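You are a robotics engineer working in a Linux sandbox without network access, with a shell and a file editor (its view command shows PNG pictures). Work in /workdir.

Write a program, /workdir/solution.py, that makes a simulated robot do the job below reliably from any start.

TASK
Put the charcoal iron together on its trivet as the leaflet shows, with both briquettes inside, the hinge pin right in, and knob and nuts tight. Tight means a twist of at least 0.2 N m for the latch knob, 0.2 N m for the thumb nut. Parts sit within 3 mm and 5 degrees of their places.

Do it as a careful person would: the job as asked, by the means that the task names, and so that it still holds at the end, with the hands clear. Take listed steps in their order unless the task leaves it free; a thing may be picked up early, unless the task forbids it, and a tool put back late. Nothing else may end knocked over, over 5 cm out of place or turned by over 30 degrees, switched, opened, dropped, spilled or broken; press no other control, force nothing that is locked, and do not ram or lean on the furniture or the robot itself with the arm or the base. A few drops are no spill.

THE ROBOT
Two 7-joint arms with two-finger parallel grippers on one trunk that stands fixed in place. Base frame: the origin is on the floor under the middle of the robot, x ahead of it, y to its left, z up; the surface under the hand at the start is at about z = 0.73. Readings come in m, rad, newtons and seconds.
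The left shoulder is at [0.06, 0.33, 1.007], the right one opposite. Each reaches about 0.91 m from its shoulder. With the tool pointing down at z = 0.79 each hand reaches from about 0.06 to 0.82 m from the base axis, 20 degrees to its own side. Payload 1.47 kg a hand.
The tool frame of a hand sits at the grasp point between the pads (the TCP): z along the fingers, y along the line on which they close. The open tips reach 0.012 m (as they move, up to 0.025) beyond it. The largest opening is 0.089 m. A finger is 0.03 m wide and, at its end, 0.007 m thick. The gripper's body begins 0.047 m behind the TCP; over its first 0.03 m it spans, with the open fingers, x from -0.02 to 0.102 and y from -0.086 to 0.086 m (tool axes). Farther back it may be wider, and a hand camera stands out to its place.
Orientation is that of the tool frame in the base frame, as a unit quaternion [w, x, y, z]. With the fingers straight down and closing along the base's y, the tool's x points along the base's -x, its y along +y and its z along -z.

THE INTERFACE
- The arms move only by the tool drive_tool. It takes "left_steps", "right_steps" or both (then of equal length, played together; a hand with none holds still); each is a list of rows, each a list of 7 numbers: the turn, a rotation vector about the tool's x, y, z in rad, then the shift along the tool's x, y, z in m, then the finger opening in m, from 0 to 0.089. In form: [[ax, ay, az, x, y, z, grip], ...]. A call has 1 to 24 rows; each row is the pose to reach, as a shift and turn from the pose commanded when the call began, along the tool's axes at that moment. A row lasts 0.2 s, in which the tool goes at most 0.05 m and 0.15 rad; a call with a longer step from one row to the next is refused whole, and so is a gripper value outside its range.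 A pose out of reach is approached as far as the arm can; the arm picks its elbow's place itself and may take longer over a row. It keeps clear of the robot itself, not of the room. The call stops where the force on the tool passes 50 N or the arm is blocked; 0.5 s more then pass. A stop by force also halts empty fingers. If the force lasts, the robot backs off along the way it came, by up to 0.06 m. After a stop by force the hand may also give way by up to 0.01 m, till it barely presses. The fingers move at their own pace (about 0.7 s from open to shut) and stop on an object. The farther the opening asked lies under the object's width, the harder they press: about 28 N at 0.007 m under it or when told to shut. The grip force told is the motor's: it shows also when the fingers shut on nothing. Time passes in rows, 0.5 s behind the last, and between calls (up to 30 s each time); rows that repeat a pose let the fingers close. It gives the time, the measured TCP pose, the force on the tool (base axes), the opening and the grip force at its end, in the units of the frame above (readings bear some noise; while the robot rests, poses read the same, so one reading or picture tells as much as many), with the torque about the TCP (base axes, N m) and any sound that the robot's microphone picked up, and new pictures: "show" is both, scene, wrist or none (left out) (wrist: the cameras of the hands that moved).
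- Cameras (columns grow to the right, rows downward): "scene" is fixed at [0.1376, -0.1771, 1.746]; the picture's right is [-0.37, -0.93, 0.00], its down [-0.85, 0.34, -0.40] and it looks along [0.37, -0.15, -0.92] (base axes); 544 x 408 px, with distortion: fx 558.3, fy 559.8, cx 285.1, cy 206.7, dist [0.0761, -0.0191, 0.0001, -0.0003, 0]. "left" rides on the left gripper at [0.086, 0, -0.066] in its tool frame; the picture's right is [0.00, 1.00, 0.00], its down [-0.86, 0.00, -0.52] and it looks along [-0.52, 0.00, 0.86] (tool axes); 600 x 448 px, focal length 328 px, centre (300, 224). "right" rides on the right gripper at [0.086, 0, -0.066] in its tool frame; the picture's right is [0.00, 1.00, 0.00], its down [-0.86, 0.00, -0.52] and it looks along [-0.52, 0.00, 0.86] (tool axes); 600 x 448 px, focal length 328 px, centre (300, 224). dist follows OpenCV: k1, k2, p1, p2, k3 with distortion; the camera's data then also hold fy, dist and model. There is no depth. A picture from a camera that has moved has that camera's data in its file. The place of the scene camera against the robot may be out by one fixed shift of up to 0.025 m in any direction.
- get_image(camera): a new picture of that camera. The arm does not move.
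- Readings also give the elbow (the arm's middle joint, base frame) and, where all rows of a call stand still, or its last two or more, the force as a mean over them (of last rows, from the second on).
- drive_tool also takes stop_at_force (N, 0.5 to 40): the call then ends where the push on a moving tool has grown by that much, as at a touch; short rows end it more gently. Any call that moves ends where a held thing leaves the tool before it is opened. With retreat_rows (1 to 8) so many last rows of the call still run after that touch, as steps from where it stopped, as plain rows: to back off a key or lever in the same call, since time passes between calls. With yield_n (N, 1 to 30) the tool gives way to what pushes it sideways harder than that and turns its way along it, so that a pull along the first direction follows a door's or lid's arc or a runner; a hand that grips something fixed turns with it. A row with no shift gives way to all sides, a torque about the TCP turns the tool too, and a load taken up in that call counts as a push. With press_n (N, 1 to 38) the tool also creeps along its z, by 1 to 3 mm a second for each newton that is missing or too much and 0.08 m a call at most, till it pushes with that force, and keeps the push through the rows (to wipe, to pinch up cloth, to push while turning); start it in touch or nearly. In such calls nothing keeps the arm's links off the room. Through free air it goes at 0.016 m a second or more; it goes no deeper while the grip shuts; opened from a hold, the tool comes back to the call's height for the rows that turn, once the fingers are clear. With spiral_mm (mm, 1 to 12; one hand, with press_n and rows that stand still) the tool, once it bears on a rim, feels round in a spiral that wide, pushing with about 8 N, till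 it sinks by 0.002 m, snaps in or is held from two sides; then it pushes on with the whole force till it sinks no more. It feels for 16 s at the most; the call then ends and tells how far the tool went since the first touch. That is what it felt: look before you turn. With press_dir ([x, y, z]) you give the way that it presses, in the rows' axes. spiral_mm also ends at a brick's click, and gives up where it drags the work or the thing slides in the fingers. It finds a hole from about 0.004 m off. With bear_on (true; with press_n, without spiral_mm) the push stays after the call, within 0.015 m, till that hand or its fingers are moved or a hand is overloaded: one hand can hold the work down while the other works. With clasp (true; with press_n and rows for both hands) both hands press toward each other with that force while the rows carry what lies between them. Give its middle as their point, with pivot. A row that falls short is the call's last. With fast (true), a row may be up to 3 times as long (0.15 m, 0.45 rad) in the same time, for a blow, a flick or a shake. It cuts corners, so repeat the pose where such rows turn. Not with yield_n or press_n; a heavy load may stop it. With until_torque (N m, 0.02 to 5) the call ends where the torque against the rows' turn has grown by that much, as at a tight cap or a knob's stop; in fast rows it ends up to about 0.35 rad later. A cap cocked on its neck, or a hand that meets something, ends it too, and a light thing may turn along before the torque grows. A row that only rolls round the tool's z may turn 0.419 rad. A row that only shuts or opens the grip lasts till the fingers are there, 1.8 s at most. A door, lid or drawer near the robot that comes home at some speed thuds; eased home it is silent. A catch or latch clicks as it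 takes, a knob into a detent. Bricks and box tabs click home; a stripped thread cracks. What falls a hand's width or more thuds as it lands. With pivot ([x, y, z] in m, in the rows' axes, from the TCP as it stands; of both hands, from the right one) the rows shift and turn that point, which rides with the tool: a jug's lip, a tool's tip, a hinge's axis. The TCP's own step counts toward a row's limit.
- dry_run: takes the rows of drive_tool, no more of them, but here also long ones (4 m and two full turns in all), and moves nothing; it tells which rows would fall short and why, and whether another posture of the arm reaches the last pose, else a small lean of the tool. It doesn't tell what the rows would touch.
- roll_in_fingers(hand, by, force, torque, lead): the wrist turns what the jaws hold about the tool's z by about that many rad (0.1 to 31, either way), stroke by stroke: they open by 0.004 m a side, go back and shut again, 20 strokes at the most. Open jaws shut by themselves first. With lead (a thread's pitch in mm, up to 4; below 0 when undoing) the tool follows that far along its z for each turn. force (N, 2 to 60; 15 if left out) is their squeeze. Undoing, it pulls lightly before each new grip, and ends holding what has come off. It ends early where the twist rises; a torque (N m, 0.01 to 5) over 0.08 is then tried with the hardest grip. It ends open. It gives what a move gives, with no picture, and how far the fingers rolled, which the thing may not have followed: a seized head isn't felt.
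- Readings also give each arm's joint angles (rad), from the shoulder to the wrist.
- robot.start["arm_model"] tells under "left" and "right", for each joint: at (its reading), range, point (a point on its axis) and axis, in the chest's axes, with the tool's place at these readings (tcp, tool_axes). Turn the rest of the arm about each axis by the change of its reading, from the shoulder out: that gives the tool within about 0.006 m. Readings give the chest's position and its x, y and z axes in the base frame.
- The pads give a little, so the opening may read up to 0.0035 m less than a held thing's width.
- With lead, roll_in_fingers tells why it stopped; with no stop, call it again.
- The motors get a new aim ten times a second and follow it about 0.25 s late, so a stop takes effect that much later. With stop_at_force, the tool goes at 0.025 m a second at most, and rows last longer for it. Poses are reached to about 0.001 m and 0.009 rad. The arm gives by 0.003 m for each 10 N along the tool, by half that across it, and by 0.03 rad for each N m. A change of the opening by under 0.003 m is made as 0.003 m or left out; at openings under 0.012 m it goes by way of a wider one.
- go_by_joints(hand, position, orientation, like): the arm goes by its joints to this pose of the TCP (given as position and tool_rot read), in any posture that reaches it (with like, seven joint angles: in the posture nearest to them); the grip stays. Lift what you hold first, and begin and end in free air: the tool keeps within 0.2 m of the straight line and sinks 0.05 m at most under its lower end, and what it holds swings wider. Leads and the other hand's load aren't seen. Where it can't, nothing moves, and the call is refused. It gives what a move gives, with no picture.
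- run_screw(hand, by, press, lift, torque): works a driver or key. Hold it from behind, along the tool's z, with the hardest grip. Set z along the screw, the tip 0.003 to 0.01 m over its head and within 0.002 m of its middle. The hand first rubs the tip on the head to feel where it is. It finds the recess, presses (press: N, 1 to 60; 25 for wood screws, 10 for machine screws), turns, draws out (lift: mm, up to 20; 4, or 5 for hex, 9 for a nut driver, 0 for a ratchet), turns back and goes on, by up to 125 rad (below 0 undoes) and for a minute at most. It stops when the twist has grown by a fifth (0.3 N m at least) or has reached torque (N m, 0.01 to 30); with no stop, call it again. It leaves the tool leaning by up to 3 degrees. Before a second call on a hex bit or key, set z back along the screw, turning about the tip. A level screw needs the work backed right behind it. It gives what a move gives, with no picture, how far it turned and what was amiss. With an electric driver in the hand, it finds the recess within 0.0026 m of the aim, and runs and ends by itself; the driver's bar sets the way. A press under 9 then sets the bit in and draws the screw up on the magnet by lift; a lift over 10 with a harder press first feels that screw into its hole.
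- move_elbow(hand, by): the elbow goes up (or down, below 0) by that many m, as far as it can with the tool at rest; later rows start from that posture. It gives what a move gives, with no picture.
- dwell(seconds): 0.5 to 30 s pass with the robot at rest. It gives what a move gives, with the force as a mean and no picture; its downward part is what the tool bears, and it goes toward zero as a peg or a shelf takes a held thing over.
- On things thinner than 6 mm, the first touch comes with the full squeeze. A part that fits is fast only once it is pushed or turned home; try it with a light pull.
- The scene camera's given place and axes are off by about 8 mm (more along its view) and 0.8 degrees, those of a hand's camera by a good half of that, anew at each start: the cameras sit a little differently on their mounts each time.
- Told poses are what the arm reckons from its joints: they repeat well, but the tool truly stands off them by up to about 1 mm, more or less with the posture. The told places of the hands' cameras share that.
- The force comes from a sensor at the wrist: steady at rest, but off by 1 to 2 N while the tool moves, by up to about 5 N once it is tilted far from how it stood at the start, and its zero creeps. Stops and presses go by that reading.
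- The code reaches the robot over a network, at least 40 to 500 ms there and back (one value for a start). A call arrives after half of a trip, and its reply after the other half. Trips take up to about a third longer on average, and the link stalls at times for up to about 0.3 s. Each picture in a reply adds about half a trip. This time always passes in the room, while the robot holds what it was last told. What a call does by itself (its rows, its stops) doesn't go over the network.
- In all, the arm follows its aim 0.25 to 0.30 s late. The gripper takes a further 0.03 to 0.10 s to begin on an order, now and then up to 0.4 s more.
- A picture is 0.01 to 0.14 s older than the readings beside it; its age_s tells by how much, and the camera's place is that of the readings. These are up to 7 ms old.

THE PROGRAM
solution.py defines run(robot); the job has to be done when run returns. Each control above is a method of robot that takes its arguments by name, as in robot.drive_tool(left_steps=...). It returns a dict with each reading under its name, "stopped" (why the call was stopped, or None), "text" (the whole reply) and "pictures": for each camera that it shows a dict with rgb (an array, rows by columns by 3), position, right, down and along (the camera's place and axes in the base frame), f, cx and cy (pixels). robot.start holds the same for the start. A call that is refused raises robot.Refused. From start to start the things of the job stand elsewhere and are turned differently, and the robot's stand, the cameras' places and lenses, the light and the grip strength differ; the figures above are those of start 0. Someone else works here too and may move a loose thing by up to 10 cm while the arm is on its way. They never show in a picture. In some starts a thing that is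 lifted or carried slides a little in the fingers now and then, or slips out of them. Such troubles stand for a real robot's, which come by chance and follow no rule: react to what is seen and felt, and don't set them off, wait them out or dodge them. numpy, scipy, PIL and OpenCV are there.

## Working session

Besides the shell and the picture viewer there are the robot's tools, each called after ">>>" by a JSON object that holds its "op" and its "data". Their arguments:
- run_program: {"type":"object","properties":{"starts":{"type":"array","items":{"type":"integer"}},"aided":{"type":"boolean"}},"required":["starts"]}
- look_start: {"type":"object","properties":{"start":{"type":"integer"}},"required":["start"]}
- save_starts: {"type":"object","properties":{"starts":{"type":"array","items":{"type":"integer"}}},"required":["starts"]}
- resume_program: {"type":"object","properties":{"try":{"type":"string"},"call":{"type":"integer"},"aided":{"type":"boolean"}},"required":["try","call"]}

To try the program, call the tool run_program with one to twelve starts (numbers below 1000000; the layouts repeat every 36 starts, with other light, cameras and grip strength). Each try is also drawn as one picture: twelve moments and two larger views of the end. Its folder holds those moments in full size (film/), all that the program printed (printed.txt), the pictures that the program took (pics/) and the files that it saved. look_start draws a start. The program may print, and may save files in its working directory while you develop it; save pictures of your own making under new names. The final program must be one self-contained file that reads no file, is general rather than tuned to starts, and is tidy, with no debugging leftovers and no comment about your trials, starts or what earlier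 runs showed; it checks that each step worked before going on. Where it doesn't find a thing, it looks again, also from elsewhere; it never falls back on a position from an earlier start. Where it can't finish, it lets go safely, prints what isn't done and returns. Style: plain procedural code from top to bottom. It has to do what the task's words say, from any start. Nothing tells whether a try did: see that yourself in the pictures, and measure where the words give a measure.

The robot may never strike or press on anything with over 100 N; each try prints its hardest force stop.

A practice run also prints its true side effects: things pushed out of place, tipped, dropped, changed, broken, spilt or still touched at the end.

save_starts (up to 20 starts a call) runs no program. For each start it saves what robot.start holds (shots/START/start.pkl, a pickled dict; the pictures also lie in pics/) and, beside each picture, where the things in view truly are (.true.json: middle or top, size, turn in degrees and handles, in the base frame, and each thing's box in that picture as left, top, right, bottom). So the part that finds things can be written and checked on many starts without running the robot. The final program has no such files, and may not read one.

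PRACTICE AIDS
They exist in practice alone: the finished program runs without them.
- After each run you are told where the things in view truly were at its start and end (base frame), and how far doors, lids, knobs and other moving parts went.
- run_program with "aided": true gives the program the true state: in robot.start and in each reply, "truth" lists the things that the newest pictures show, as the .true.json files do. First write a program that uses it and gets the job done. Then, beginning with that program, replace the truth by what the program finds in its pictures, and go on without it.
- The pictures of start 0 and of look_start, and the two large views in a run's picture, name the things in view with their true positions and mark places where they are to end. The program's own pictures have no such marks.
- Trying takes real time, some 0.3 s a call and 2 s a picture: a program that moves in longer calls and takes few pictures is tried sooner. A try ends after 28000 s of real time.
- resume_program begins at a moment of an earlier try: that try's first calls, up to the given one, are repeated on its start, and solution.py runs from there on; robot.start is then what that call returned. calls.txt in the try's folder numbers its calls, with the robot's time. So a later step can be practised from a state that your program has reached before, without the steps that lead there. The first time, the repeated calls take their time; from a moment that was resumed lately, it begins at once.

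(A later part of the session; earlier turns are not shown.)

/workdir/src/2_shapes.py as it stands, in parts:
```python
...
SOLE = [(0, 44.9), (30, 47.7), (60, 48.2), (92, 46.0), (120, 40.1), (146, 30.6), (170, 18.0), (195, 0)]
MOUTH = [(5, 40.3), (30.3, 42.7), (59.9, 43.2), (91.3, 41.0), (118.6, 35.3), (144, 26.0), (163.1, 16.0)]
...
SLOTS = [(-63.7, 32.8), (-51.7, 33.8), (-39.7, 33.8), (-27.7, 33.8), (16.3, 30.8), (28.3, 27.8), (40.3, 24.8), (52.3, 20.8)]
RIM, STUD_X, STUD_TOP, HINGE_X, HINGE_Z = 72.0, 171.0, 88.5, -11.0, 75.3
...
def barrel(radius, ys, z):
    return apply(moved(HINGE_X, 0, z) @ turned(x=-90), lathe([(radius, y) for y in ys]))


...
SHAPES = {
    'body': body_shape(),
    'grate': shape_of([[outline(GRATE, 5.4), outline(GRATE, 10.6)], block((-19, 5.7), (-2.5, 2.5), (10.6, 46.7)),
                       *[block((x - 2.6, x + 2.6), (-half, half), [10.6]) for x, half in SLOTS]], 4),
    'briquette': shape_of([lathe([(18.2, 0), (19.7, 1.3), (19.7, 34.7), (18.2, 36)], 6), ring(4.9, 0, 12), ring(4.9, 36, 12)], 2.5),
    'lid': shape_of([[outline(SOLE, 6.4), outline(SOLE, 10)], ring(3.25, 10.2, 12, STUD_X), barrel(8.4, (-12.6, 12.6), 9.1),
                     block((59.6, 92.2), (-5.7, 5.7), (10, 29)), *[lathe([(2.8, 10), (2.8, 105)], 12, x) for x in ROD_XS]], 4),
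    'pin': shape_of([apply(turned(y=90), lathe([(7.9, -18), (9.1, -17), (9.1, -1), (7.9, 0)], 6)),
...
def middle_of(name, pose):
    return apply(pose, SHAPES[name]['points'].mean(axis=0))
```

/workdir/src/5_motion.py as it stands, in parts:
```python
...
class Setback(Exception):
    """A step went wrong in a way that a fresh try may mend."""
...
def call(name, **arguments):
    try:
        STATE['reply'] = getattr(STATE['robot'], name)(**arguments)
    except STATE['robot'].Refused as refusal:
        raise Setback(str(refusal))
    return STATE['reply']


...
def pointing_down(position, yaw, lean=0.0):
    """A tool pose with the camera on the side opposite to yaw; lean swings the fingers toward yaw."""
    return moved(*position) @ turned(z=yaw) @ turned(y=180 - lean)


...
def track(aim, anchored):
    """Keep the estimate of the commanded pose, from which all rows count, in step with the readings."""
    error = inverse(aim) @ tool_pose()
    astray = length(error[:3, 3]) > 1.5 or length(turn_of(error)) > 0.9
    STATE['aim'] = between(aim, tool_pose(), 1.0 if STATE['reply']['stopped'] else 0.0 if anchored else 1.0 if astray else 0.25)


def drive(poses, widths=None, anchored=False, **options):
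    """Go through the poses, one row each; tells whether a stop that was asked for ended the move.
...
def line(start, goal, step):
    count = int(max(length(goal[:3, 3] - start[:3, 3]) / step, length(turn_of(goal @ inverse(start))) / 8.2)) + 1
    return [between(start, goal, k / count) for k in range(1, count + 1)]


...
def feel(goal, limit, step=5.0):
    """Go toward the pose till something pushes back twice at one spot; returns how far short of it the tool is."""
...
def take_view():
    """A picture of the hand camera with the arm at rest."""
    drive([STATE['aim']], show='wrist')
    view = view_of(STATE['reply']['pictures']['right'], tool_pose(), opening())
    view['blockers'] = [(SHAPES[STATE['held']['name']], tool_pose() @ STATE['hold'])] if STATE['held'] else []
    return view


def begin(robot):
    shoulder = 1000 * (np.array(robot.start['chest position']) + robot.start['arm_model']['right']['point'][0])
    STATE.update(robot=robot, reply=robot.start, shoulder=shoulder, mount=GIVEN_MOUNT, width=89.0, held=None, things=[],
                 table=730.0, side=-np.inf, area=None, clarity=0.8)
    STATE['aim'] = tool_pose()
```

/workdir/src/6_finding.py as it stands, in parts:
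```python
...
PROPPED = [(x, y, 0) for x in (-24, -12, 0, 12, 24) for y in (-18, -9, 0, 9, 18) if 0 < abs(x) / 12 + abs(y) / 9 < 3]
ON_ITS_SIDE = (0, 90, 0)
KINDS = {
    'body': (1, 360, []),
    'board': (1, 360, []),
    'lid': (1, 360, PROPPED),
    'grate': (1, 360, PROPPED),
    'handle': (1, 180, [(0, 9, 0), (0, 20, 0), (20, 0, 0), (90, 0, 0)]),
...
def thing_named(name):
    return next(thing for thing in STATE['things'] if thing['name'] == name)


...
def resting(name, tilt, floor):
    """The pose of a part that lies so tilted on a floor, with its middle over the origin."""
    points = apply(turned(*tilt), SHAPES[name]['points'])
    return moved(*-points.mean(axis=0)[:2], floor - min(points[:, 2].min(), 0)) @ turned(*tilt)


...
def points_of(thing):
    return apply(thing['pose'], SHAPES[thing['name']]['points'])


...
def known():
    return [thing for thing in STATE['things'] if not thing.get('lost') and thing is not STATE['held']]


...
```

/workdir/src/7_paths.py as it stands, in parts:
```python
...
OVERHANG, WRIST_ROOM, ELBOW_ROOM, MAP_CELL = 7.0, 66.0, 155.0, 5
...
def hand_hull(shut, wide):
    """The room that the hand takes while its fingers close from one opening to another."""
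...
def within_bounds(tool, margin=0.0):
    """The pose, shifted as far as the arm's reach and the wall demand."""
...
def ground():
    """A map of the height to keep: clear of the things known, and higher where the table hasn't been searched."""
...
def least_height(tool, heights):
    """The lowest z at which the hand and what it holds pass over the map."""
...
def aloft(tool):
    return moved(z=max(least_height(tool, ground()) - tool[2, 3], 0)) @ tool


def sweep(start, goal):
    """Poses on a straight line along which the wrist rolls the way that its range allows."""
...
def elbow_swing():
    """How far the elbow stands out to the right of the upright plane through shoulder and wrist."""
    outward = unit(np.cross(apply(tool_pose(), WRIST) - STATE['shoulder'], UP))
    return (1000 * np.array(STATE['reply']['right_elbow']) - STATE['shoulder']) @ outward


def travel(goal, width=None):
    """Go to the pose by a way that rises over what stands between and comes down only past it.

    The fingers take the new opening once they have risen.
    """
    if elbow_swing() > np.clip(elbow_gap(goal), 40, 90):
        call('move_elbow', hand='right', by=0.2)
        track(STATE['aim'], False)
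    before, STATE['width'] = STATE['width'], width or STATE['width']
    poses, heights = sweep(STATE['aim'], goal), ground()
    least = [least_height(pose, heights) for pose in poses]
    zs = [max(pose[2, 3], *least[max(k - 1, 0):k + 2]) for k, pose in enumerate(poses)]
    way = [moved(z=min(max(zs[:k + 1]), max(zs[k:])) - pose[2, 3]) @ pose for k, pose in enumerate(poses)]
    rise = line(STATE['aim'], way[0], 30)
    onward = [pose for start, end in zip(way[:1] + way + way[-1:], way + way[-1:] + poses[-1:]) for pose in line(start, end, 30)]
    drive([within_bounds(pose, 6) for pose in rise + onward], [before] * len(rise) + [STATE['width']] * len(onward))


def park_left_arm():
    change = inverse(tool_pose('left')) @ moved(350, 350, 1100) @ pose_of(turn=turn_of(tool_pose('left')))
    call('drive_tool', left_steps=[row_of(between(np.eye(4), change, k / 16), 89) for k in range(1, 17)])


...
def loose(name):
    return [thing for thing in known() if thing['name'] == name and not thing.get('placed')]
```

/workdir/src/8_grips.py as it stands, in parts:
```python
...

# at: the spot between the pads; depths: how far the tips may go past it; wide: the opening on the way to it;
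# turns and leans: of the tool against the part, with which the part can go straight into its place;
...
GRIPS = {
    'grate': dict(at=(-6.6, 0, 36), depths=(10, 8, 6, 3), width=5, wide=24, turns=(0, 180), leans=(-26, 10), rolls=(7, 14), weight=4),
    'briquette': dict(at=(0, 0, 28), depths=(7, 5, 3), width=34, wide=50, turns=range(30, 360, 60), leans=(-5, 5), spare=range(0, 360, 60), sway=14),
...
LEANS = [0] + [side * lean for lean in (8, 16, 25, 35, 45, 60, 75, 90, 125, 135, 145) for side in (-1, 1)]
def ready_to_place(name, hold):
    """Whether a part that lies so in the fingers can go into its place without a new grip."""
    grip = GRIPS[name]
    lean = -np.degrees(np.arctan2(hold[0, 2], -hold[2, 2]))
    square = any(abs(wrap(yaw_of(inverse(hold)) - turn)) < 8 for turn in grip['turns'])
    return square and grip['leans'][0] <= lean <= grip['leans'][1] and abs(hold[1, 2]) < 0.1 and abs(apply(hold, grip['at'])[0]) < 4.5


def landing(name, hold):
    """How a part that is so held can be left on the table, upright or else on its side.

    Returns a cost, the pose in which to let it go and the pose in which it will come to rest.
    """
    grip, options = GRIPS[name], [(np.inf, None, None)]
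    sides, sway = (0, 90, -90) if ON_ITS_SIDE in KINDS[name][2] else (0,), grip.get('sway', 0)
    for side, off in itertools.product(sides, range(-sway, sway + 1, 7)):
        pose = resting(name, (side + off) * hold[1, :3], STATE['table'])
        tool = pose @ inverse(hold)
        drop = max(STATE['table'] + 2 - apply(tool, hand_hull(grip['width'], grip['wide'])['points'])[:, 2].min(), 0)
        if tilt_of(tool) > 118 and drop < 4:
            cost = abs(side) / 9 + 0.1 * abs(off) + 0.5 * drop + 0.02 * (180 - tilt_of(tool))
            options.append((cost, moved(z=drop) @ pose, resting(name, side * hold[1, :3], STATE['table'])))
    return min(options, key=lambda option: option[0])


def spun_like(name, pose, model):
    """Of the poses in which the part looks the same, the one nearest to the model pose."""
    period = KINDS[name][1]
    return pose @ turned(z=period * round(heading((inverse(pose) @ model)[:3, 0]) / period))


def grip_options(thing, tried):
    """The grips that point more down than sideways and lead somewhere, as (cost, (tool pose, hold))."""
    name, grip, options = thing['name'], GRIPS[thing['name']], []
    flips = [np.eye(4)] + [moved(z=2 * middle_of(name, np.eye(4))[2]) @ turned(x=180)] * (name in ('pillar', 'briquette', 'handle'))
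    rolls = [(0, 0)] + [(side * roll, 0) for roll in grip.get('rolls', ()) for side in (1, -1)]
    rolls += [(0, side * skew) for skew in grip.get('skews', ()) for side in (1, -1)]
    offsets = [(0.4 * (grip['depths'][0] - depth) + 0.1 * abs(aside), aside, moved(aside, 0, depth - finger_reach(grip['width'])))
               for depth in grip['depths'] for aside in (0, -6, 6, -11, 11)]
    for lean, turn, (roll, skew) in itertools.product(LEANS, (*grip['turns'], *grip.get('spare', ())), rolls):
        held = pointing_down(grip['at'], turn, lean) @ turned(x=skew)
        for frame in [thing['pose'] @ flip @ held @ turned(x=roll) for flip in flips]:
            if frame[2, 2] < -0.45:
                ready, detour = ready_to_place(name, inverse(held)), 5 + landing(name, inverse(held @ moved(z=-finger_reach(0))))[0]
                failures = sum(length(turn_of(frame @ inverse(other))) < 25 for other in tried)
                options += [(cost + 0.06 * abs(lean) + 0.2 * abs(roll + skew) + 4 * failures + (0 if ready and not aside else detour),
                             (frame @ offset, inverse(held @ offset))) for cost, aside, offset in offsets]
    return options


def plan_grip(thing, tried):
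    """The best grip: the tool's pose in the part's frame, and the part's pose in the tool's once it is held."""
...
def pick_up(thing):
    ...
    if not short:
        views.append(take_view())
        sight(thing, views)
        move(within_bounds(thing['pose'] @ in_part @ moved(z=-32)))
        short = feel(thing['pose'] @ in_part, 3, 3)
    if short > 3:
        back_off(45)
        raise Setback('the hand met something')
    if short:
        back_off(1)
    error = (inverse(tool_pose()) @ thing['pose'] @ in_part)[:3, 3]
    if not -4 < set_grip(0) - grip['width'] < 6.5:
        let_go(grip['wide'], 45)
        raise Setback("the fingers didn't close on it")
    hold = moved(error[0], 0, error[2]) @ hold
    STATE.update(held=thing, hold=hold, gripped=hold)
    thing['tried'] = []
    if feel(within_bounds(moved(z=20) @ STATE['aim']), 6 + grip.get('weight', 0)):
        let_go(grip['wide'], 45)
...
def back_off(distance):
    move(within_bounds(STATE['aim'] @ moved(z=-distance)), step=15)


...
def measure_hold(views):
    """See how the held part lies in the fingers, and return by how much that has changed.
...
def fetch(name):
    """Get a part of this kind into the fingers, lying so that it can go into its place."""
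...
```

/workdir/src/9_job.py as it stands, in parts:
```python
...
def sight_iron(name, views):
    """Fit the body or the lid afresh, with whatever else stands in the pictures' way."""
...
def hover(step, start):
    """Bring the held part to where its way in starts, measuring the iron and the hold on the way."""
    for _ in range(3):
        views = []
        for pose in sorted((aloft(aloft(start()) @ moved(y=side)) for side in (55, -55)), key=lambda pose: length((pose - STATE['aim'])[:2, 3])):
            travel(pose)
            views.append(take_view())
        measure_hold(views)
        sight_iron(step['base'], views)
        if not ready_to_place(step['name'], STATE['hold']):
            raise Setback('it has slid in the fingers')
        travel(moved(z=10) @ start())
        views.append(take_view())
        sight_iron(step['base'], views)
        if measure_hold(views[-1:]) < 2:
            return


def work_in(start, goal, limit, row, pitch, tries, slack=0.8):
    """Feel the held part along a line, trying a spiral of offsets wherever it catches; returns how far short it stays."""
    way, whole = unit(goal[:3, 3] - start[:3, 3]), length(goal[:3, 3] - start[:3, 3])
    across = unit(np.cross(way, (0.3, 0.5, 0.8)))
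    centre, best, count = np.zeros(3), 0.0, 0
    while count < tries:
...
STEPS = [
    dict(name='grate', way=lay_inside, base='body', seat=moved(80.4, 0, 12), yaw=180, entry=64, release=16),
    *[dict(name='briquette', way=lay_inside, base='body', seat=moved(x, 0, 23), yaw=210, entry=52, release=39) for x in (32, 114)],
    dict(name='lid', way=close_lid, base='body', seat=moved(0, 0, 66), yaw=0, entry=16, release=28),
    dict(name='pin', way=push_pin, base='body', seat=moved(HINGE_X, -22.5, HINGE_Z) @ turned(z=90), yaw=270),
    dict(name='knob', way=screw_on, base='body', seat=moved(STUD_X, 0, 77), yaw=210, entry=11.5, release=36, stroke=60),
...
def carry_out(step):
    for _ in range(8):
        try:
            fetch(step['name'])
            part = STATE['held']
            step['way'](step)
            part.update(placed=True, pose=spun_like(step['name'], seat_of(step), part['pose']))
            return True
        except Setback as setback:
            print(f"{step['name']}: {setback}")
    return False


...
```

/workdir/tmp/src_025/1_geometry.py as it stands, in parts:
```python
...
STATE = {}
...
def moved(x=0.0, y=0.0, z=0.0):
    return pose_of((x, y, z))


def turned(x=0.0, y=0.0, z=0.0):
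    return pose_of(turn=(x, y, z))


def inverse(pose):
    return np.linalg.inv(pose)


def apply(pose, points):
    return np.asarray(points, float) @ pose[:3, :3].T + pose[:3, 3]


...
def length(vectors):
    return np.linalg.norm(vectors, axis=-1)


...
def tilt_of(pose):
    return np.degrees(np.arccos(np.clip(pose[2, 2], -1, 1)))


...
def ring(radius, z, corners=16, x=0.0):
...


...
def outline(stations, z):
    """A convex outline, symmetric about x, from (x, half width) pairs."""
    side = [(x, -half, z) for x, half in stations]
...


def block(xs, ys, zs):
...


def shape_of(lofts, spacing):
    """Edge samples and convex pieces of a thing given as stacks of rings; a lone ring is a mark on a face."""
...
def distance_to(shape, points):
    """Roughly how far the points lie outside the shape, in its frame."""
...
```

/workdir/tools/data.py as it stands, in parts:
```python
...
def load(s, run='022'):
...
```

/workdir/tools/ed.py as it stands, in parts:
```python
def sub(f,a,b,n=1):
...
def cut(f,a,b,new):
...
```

```bash
cd /workdir && python3 - <<'E'
exec(open('tools/ed.py').read())
f='src/7_paths.py'
cut(f,"def travel(goal","def park_left_arm",'''def mind_elbow():
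    """Lift the elbow if it has swung out near the wall; returns how many rows it is safe to go."""
    def room():
        return 1000 * STATE['reply']['right_elbow'][1] - STATE['side'] - ELBOW_ROOM

    if elbow_swing() > (40 if room() < 40 else 100):
        call('move_elbow', hand='right', by=0.2)
        track(STATE['aim'], False)
    return int(np.clip(room() / 16, 2, 20))


def travel(goal, width=None):
    """Go to the pose by a way that rises over what stands between and comes down only past it.

    The fingers take the new opening once they have risen.
    """
    before, STATE['width'] = STATE['width'], width or STATE['width']
    poses, heights = sweep(STATE['aim'], goal), ground()
    least = [least_height(pose, heights) for pose in poses]
    zs = [max(pose[2, 3], *least[max(k - 1, 0):k + 2]) for k, pose in enumerate(poses)]
    way = [moved(z=min(max(zs[:k + 1]), max(zs[k:])) - pose[2, 3]) @ pose for k, pose in enumerate(poses)] + poses[-1:]
    rows = [(pose, before) for pose in line(STATE['aim'], way[0], 30)]
    rows += [(within_bounds(pose, 6), STATE['width']) for start, end in zip(way, way[1:]) for pose in line(start, end, 30)]
    while rows:
        count = mind_elbow()
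        part, rows = [(pose, rows[0][1]) for pose in line(STATE['aim'], rows[0][0], 45)] + rows[1:count], rows[count:]
        drive(*zip(*part))


''')
sub('src/5_motion.py',"side=-np.inf","side=-600.0")
f='src/2_shapes.py'
sub(f,"""*[block((x - 2.6, x + 2.6), (-half, half), [10.6]) for x, half in SLOTS]], 4),""","""*[block((x - 2.6, x + 2.6), (-half, half), [z]) for x, half in SLOTS for z in (5.4, 10.6)]], 4),""")
sub(f,"""    'lid': shape_of([[outline(SOLE, 6.4), outline(SOLE, 10)], ring(3.25, 10.2, 12, STUD_X), barrel(8.4, (-12.6, 12.6), 9.1),
""","""    'lid': shape_of([[outline(SOLE, 6.4), outline(SOLE, 10)], [outline(MOUTH, z) * (1, 0.98, 1) for z in (0.4, 6.4)],
                     *[ring(3.25, z, 12, STUD_X) for z in (6.2, 10.2)], barrel(8.4, (-12.6, 12.6), 9.1),
""")
f='src/6_finding.py'
sub(f,"'lid': (1, 360, PROPPED),","'lid': (1, 360, PROPPED + [(side * tilt, 0, 0) for tilt in (45, 100, 116) for side in (1, -1)]),")
sub(f,"'grate': (1, 360, PROPPED),","'grate': (1, 360, PROPPED + [(side * tilt, 0, 0) for tilt in (45, 120, 136) for side in (1, -1)] + [(0, 150, 0), (0, -150, 0)]),")
f='src/8_grips.py'
cut(f,"# at: the spot","LEANS =",'''# at: the spot between the pads; flank: another one, for a part that has fallen over; depths: how far the tips may go past it;
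# wide: the opening on the way to it; turns and leans: of the tool against the part, with which it can go straight into its place;
# spare: turns that only do for setting it down; rolls: sideways tilts that the closing pads undo; skews: those that stay;
# sway: the tilt from which it rights itself when let go; weight: in N, where that matters.
GRIPS = {
    'grate': dict(at=(-6.6, 0, 36), flank=(-6.6, 33, 8), depths=(10, 8, 6, 3), width=5, wide=24,
                  turns=(0, 180), leans=(-26, 10), rolls=(7, 14), skews=(25,), weight=4),
    'briquette': dict(at=(0, 0, 28), depths=(7, 5, 3), width=34, wide=50,
                      turns=range(30, 360, 60), leans=(-5, 5), spare=range(0, 360, 60), sway=14),
    'lid': dict(at=(75.9, 0, 21), flank=(75.9, 33, 5), depths=(7, 5, 3), width=11, wide=30,
                turns=(0, 180), leans=(-17, 9), rolls=(6, 12), weight=8),
    'pin': dict(at=(-21, 0, 0), depths=(5.5, 3.5, 1.5), width=17, wide=34,
                turns=(180,), leans=(-5, 5), spare=(0,), rolls=(15,), sway=7),
    'knob': dict(at=(0, 0, 10), depths=(7, 5, 3), width=24, wide=40,
                 turns=range(30, 360, 60), leans=(-3.5, 3.5), spare=range(0, 360, 60), sway=14),
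    'pillar': dict(at=(0, 0, 46), depths=(10, 8, 6, 3), width=17, wide=34, turns=range(0, 360, 15), leans=(-26, 26)),
    'handle': dict(at=(0, 0, 13), flank=(0, 0, 13), depths=(6, 4, 2, 0.5, -1.5), width=28, wide=36,
                   turns=(0, 180), leans=(-17, 17), rolls=(9,), skews=(17, 24, 29)),
    'nut': dict(at=(0, 0, 9), depths=(6, 4, 2), width=26, wide=40, turns=range(0, 360, 15), leans=(-3.5, 3.5), sway=14),
}
''')
sub(f,", skews=(25,), weight=4",", weight=4")
cut(f,"def landing(","def spun_like",'''def landing(name, hold):
    """How a part that is so held can be left on the table, upright or else on its side.

    Returns a cost, the pose in which to let it go and the pose in which it will come to rest.
    """
    grip, options, closing = GRIPS[name], [(np.inf, None, None)], hold[1, :3]
    if abs(closing[2]) > 0.8:
        tilts, most_drop = [(0 * closing, np.array([off, 0, 0])) for off in (-44, -37, -30, 30, 37, 44)], 9
    else:
        sides, sway = (0, 90, -90) if ON_ITS_SIDE in KINDS[name][2] else (0,), grip.get('sway', 0)
        tilts, most_drop = [(side * closing, off * closing) for side in sides for off in range(-sway, sway + 1, 7)], 4
    for side, off in tilts:
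        pose = resting(name, side + off, STATE['table'])
        tool = pose @ inverse(hold)
        drop = max(STATE['table'] + 2 - apply(tool, hand_hull(grip['width'], grip['wide'])['points'])[:, 2].min(), 0)
        if tilt_of(tool) > 118 and drop < most_drop:
            foot = min(apply(pose, SHAPES[name]['points']), key=lambda point: point[2])
            middle = middle_of(name, moved(*foot) @ turned(*-off) @ moved(*-foot) @ pose)
            cost = length(side) / 9 + 0.1 * length(off) + 0.5 * drop + 0.02 * (180 - tilt_of(tool))
            options.append((cost, moved(z=drop) @ pose, moved(*middle[:2]) @ resting(name, side, STATE['table'])))
    return min(options, key=lambda option: option[0])


''')
sub(f,"""    for lean, turn, (roll, skew) in itertools.product(LEANS, (*grip['turns'], *grip.get('spare', ())), rolls):
        held = pointing_down(grip['at'], turn, lean) @ turned(x=skew)
""","""    sites = [moved(*grip['at'])] + [moved(*np.multiply(grip['flank'], (1, side, 1))) @ turned(x=-90 * side) for side in (1, -1) if 'flank' in grip]
    for site, lean, turn, (roll, skew) in itertools.product(sites, LEANS, (*grip['turns'], *grip.get('spare', ())), rolls):
        held = site @ pointing_down((0, 0, 0), turn, lean) @ turned(x=skew)
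""")
sub(f,"""    if short:
        back_off(1)
""","""    if abs(hold[1, 2]) > 0.35 and GRIPS[thing['name']].get('skews'):
        feel(STATE['aim'] @ moved(z=3), 2, 0.6)
    elif short:
        back_off(1)
""")
sub(f,"if abs(hold[1, 2]) > 0.35 and GRIPS[thing['name']].get('skews'):","if 0.35 < abs(hold[1, 2]) < 0.6:")
f='src/9_job.py'
sub(f,'''measuring the iron and the hold on the way."""
    for _ in range(3):
        views = []
        for pose in sorted((aloft(aloft(start()) @ moved(y=side)) for side in (55, -55)), key=lambda pose: length((pose - STATE['aim'])[:2, 3])):
            travel(pose)
            views.append(take_view())
        measure_hold(views)
        sight_iron(step['base'], views)
        if not ready_to_place(step['name'], STATE['hold']):
            raise Setback('it has slid in the fingers')
        travel(moved(z=10) @ start())
        views.append(take_view())
        sight_iron(step['base'], views)
        if measure_hold(views[-1:]) < 2:
            return
''','''measuring the iron and the hold on the way.

    A heavy part goes straight there at first, rather than hang half over the rim.
    """
    sides = () if 'weight' in GRIPS[step['name']] and not STATE['setbacks'] else (55, -55)
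    for _ in range(3):
        views = []
        for pose in sorted((aloft(aloft(start()) @ moved(y=side)) for side in sides), key=lambda pose: length((pose - STATE['aim'])[:2, 3])):
            travel(pose)
            views.append(take_view())
        if views:
            measure_hold(views)
            sight_iron(step['base'], views)
        travel(moved(z=10) @ start())
        views.append(take_view())
        sight_iron(step['base'], views)
        change = measure_hold(views[-1:])
        if not ready_to_place(step['name'], STATE['hold']):
            raise Setback('it has slid in the fingers')
        if change < 2:
            return
''')
sub(f,"""    for _ in range(8):
        try:
            fetch(""","""    for setbacks in range(8):
        STATE['setbacks'] = setbacks
        try:
            fetch(""")
E
cat > tools/nogrip.py <<'E'
exec(open('/workdir/tools/env.py').read())
import random
class R: start=pickle.load(open('shots/0/start.pkl','rb'))
rng=random.Random(int(sys.argv[1])); res={}
for n in range(int(sys.argv[2])):
    s=rng.randrange(12); k=rng.choice([1,2,4,5,6,7,8,9,10])
    begin(R); STATE.update(pickle.load(open(f'tmp/stock{s}.pkl','rb')))
    for step in STEPS[:k]:
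        loose(step['name'])[0].update(placed=True,pose=thing_named(step['base'])['pose']@step['seat'])
    name=STEPS[k]['name']; t=loose(name)[0]; B=thing_named('body')['pose']
    tilt=rng.choice([(0,0,0)]*2+[q for q in KINDS[name][2] if q in ((0,90,0),(90,0,0),(0,180,0))])
    while True:
        p=apply(B,(rng.uniform(-80,280),rng.uniform(-130,130),0)); t['pose']=moved(p[0],p[1])@turned(z=rng.uniform(0,360))@resting(name,tilt,STATE['table'])
        P=points_of(t); gaps={id(o):distance_to(SHAPES[o['name']],apply(inverse(o['pose']),P)).min() for o in known() if o is not t}
        g=gaps[id(thing_named('trivet'))]
        if min(gaps.values())>0 and g<35: break
    t0=time.time()
    try: plan_grip(t,[]); r='ok'
    except Setback:
        keep=STATE['things']; STATE['things']=[o for o in keep if o is t or o.get('placed') or o['name'] not in GRIPS]
        try: plan_grip(t,[]); r='neigh'
        except Setback: r='NONE'
    res.setdefault(r,[]).append(name)
    if r!='ok': print(s,k,name,tilt,r,'body-frame',apply(inverse(B),middle_of(name,t['pose']))[:2].round(),'gap %.0f'%g,'bx %.0f'%B[0,3],'%.0fs'%(time.time()-t0),flush=True)
print({k:len(v) for k,v in res.items()})
E
export OMP_NUM_THREADS=1 OPENBLAS_NUM_THREADS=1; (timeout 550 python3 tools/nogrip.py 1 30 > tmp/o1 2>&1 & timeout 550 python3 tools/nogrip.py 2 30 > tmp/o2 2>&1; wait); cat tmp/o1 tmp/o2
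```

```text
1 4 pin (0, 0, 0) NONE body-frame [  99. -100.] gap 30 bx 510 2s
9 4 pin (0, 0, 0) neigh body-frame [ 112. -113.] gap 26 bx 511 1s
{'ok': 28, 'NONE': 1, 'neigh': 1}
6 6 pillar (0, 90, 0) NONE body-frame [166.  68.] gap 19 bx 461 3s
8 9 nut (0, 180, 0) NONE body-frame [131.  83.] gap 21 bx 510 2s
5 4 pin (0, 0, 0) NONE body-frame [-18. -55.] gap 1 bx 610 2s
6 9 nut (0, 90, 0) NONE body-frame [105. -85.] gap 18 bx 461 4s
6 6 pillar (0, 90, 0) NONE body-frame [145.  87.] gap 31 bx 461 3s
{'ok': 25, 'NONE': 5}
```

```bash
cd /workdir && wc -l src/*.py dev/*.py tools/*.py
```

```text
   135 src/1_geometry.py
    79 src/2_shapes.py
   174 src/3_vision.py
    73 src/4_search.py
   146 src/5_motion.py
   163 src/6_finding.py
   218 src/7_paths.py
   230 src/8_grips.py
   251 src/9_job.py
    59 dev/a1.py
    34 dev/a10.py
    18 dev/a2.py
    15 dev/a3.py
    26 dev/a4.py
    13 dev/a5.py
    25 dev/a6.py
    23 dev/a7.py
    24 dev/a8.py
    14 dev/a9.py
    38 dev/ah.py
    57 dev/base.py
    28 dev/c1.py
    35 dev/dbg.py
    23 dev/drop.py
    14 dev/e1.py
    40 dev/e2.py
    57 dev/e3.py
    18 dev/e4.py
    22 dev/e5.py
    39 dev/kin.py
   107 dev/log.py
   174 dev/motion.py
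    17 dev/odd.py
    49 dev/shapes0.py
    23 dev/undo.py
    16 dev/w1.py
    22 dev/w2.py
    14 dev/w3.py
     4 tools/build.py
    90 tools/bundle.py
    44 tools/calib.py
    19 tools/data.py
     4 tools/ed.py
    44 tools/env.py
    15 tools/mont.py
    25 tools/nogrip.py
    13 tools/plans.py
    30 tools/rv.py
    38 tools/shapefit.py
    12 tools/stock.py
     8 tools/stockerr.py
    11 tools/truths.py
  2870 total
```

```bash
cd /workdir && cat src/1_geometry.py src/2_shapes.py
```

```text
"""Puts the charcoal iron together with the right arm and its hand camera.

Lengths are in mm and angles in degrees; a pose is a 4 x 4 matrix.
"""
import functools
import itertools

import cv2
import numpy as np
from scipy.spatial.transform import Rotation

STATE = {}
UP = np.array([0.0, 0.0, 1.0])


# ------------------------------------------------------------------ geometry

def pose_of(position=(0, 0, 0), turn=(0, 0, 0)):
    pose = np.eye(4)
    pose[:3, :3] = Rotation.from_rotvec(np.radians(turn)).as_matrix()
    pose[:3, 3] = position
    return pose


def moved(x=0.0, y=0.0, z=0.0):
    return pose_of((x, y, z))


def turned(x=0.0, y=0.0, z=0.0):
    return pose_of(turn=(x, y, z))


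def inverse(pose):
    return np.linalg.inv(pose)


def apply(pose, points):
    return np.asarray(points, float) @ pose[:3, :3].T + pose[:3, 3]


def turn_of(pose):
    return np.degrees(Rotation.from_matrix(pose[:3, :3]).as_rotvec())


def length(vectors):
    return np.linalg.norm(vectors, axis=-1)


def unit(vectors):
    return vectors / (length(vectors)[..., None] + 1e-12)


def heading(vector):
    return np.degrees(np.arctan2(vector[1], vector[0]))


def wrap(angle, period=360.0):
    return (angle + period / 2) % period - period / 2


def tilt_of(pose):
    return np.degrees(np.arccos(np.clip(pose[2, 2], -1, 1)))


# ------------------------------------------------------------------ shapes

def ring(radius, z, corners=16, x=0.0):
    angles = (np.arange(corners) + 0.5) * 2 * np.pi / corners
    return np.c_[x + radius * np.cos(angles), radius * np.sin(angles), np.full(corners, float(z))]


def lathe(profile, corners=16, x=0.0):
    return np.array([ring(radius, z, corners, x) for radius, z in profile])


def outline(stations, z):
    """A convex outline, symmetric about x, from (x, half width) pairs."""
    side = [(x, -half, z) for x, half in stations]
    return np.array(side + [(x, -y, z) for x, y, _ in side[::-1] if y], float)


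def block(xs, ys, zs):
    return np.array([[(xs[0], ys[0], z), (xs[1], ys[0], z), (xs[1], ys[1], z), (xs[0], ys[1], z)] for z in zs], float)


def shape_of(lofts, spacing):
    """Edge samples and convex pieces of a thing given as stacks of rings; a lone ring is a mark on a face."""
    edges, pieces = [], []
    for rings in lofts:
        rings = np.array(rings, float, ndmin=3)
        onward = np.roll(rings, -1, axis=1)
        axis = unit(np.cross(rings[0], onward[0]).sum(axis=0))
        sides = unit(np.cross(onward[1:] - rings[:-1], rings[1:] - onward[:-1]))
        cap = np.broadcast_to(axis, rings[:1].shape)
        faces = np.concatenate([-cap, sides, cap])
        edges.append(np.stack([rings, onward, faces[:-1], faces[1:]], axis=2).reshape(-1, 4, 3))
        edges.append(np.stack([rings[:-1], rings[1:], np.roll(sides, 1, axis=1), sides], axis=2).reshape(-1, 4, 3))
        for low, high, normals in zip(rings[:-1], rings[1:], sides):
            if (high[0] - low[0]) @ axis > 0.1:
                normals, anchors = np.vstack([normals, -axis, axis]), np.vstack([low, low[0], high[0]])
                pieces.append((np.c_[normals, -(normals * anchors).sum(axis=1)], np.vstack([low, high])))
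    first, last, one, other = np.concatenate(edges).transpose(1, 0, 2)
    counts = np.round(length(last - first) / spacing + 0.3).astype(int)
    owner = np.repeat(np.arange(len(counts)), counts)
    share = np.concatenate([(np.arange(count) + 0.5) / count for count in counts if count])
    return dict(points=first[owner] + share[:, None] * (last - first)[owner], tangents=unit(last - first)[owner],
                one=one[owner], other=other[owner], corners=[corners for _, corners in pieces],
                planes=np.vstack([planes for planes, _ in pieces]),
                starts=np.cumsum([0] + [len(planes) for planes, _ in pieces[:-1]]))


def hidden(shape, points, eye):
    """Which of the points the shape hides from the eye, all in the shape's frame."""
    normals, offsets = shape['planes'][:, :3], shape['planes'][:, 3]
    outside = points @ normals.T + offsets + 0.15
    rate = unit(eye - points) @ normals.T
    crossing = -outside / np.where(abs(rate) < 1e-9, 1e-9, rate)
    enter = np.maximum.reduceat(np.where(rate <= -1e-9, crossing, 0.0), shape['starts'], axis=1)
    leave = np.minimum.reduceat(np.where(rate > -1e-9, crossing, 1e9), shape['starts'], axis=1)
    return (np.maximum(enter, 0) < leave).any(axis=1)


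def visible_edges(shape, eye):
    """Indices of the samples on outlines and creases that an eye in the shape's frame sees."""
    sight = eye - shape['points']
    one, other = (sight * shape['one']).sum(axis=1) > 0, (sight * shape['other']).sum(axis=1) > 0
    crease = (shape['one'] * shape['other']).sum(axis=1) < 0.75
    found = np.flatnonzero((one != other) | (one & crease))
    return found[~hidden(shape, shape['points'][found], eye)]


def distance_to(shape, points):
    """Roughly how far the points lie outside the shape, in its frame."""
    outside = points @ shape['planes'][:, :3].T + shape['planes'][:, 3]
    return np.maximum.reduceat(outside, shape['starts'], axis=1).min(axis=1)


# ------------------------------------------------------------------ the parts and the hand

SOLE = [(0, 44.9), (30, 47.7), (60, 48.2), (92, 46.0), (120, 40.1), (146, 30.6), (170, 18.0), (195, 0)]
MOUTH = [(5, 40.3), (30.3, 42.7), (59.9, 43.2), (91.3, 41.0), (118.6, 35.3), (144, 26.0), (163.1, 16.0)]
GRATE = [(-74, 39.0), (-35, 41.6), (-10, 40.9), (15, 38.7), (42, 32.1), (60, 25.4), (74.4, 18.3)]
SLOTS = [(-63.7, 32.8), (-51.7, 33.8), (-39.7, 33.8), (-27.7, 33.8), (16.3, 30.8), (28.3, 27.8), (40.3, 24.8), (52.3, 20.8)]
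RIM, STUD_X, STUD_TOP, HINGE_X, HINGE_Z = 72.0, 171.0, 88.5, -11.0, 75.3
ROD_XS, ROD_TOP, LID_TOP = (25.0, 125.0), 105.5, 11.0


def barrel(radius, ys, z):
    return apply(moved(HINGE_X, 0, z) @ turned(x=-90), lathe([(radius, y) for y in ys]))


def body_shape():
    """The body, with the edges of a solid block but hollow to hands and eyes."""
    fittings = [lathe([(2.85, RIM), (2.85, STUD_TOP)], 12, STUD_X), barrel(8.45, (13.4, 22), HINGE_Z), barrel(8.45, (-22, -13.4), HINGE_Z)]
    outer, inner = outline(SOLE, RIM), outline(MOUTH + [(MOUTH[-1][0], 0)], RIM)
    tops = np.stack([outer, np.roll(outer, -1, axis=0), np.roll(inner, -1, axis=0), inner], axis=1)
    hollow = shape_of([[outline(SOLE, 0.5), outline(SOLE, 12)], *[[top * (1, 1, 12 / RIM), top] for top in tops], *fittings], 4)
    solid = shape_of([[outline(SOLE, 0.5), outer], outline(MOUTH, RIM), *fittings,
                      *[barrel(3.4, [y], HINGE_Z) for y in (-22, -13.4, 13.4, 22)]], 4)
    return dict(solid, corners=hollow['corners'], planes=hollow['planes'], starts=hollow['starts'])


def handle_section(x, scale):
    quarters = [(7.9 * a + 6.2 * np.cos(angle), 6.8 * b + 6.2 * np.sin(angle))
                for k, (a, b) in enumerate(((1, 1), (-1, 1), (-1, -1), (1, -1))) for angle in np.radians(90 * k + np.arange(0, 91, 30))]
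    return [(x, scale * y, 13 + scale * z) for y, z in quarters]


FINGER = [block((-14.6, 14.6), (0, 2.15), (-37, 0)), block((-15.7, 15.7), (2.15, 7), (-37, -1)),
          block((-7.9, 7.9), (7, 13.8), (-45, -10.3))]
PAD = [block((-16, 16), (0.6, 7.4), (-37, 0.3)), block((-8, 8), (7, 14.3), (-45, -10))]
LINK = np.vstack([block((-19, 19), (3, 44), [-78]), block((-19, 19), (3, 21), [-38])])
SHAPES = {
    'body': body_shape(),
    'grate': shape_of([[outline(GRATE, 5.4), outline(GRATE, 10.6)], block((-19, 5.7), (-2.5, 2.5), (10.6, 46.7)),
                       *[block((x - 2.6, x + 2.6), (-half, half), [z]) for x, half in SLOTS for z in (5.4, 10.6)]], 4),
    'briquette': shape_of([lathe([(18.2, 0), (19.7, 1.3), (19.7, 34.7), (18.2, 36)], 6), ring(4.9, 0, 12), ring(4.9, 36, 12)], 2.5),
    'lid': shape_of([[outline(SOLE, 6.4), outline(SOLE, 10)], [outline(MOUTH, z) * (1, 0.98, 1) for z in (0.4, 6.4)],
                     *[ring(3.25, z, 12, STUD_X) for z in (6.2, 10.2)], barrel(8.4, (-12.6, 12.6), 9.1),
                     block((59.6, 92.2), (-5.7, 5.7), (10, 29)), *[lathe([(2.8, 10), (2.8, 105)], 12, x) for x in ROD_XS]], 4),
    'pin': shape_of([apply(turned(y=90), lathe([(7.9, -18), (9.1, -17), (9.1, -1), (7.9, 0)], 6)),
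                     apply(turned(y=90), lathe([(3, 0), (3, 42.5), (1.4, 47)], 12))], 1.5),
    'knob': shape_of([lathe([(13.4, 5.6), (13.4, 15)], 6), lathe([(8.9, 0), (8.9, 4)]),
                      lathe([(7.8, 16), (5.8, 20), (3.7, 22), (6.1, 25.4), (4.8, 29.3)])], 1.5),
    'pillar': shape_of([lathe([(9.5, 0), (9.5, 4.3), (6.6, 8.2), (8.2, 28), (6.6, 47.8), (9.5, 51.7), (9.5, 56)]),
                        ring(3.25, 0, 12), ring(3.25, 56, 12)], 2),
    'handle': shape_of([[handle_section(x, scale) for x, scale in ((-66.8, 0.85), (-62.4, 1), (62.4, 1), (66.8, 0.85))],
                        *[ring(3.4, z, 12, x) for x in (-50, 50) for z in (0, 26)]], 2.5),
    'nut': shape_of([lathe([(12.9, 4), (12.9, 14)], 24), lathe([(8.5, 0), (8.5, 3)], 12), ring(3.2, 0, 12), ring(3.2, 14, 12)], 1.5),
    'board': shape_of([block((-65, 65), (-75, 75), (0, 8)), block((35.8, 45.8), (-71.4, -41), (8, 13)),
                       *[lathe([(2.3, 8), (2.3, 22)], 8, 34.5) + (0, y, 0) for y in (3.5, 55)],
                       *[ring(3.5, 8, 8, x) + (0, y, 0) for x, y in ((-57.4, 66.6), (56.6, -20.2))]], 3),
    'trivet': shape_of([[outline([(1.16 * x - 12, half + 9) for x, half in SOLE], z) for z in (-17, 4)]], 6),
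    'finger': shape_of(FINGER, 2),
}
GIVEN_MOUNT = moved(86, 0, -66) @ turned(y=-31.12) @ turned(z=90)


def finger_reach(width):
    """How far the finger tips stand beyond the TCP at this opening."""
    return np.sqrt(55 ** 2 - (width / 2 - 9) ** 2) - 30


def finger_poses(width):
    return [turned(z=side) @ moved(0, width / 2, finger_reach(width)) for side in (0, 180)]


def hand_shape(width, pieces=(*PAD, LINK)):
    """What of the hand may stand in its own camera's way."""
    return shape_of([apply(pose, rings) for pose in finger_poses(width) for rings in pieces], 8)


def middle_of(name, pose):
    return apply(pose, SHAPES[name]['points'].mean(axis=0))
```

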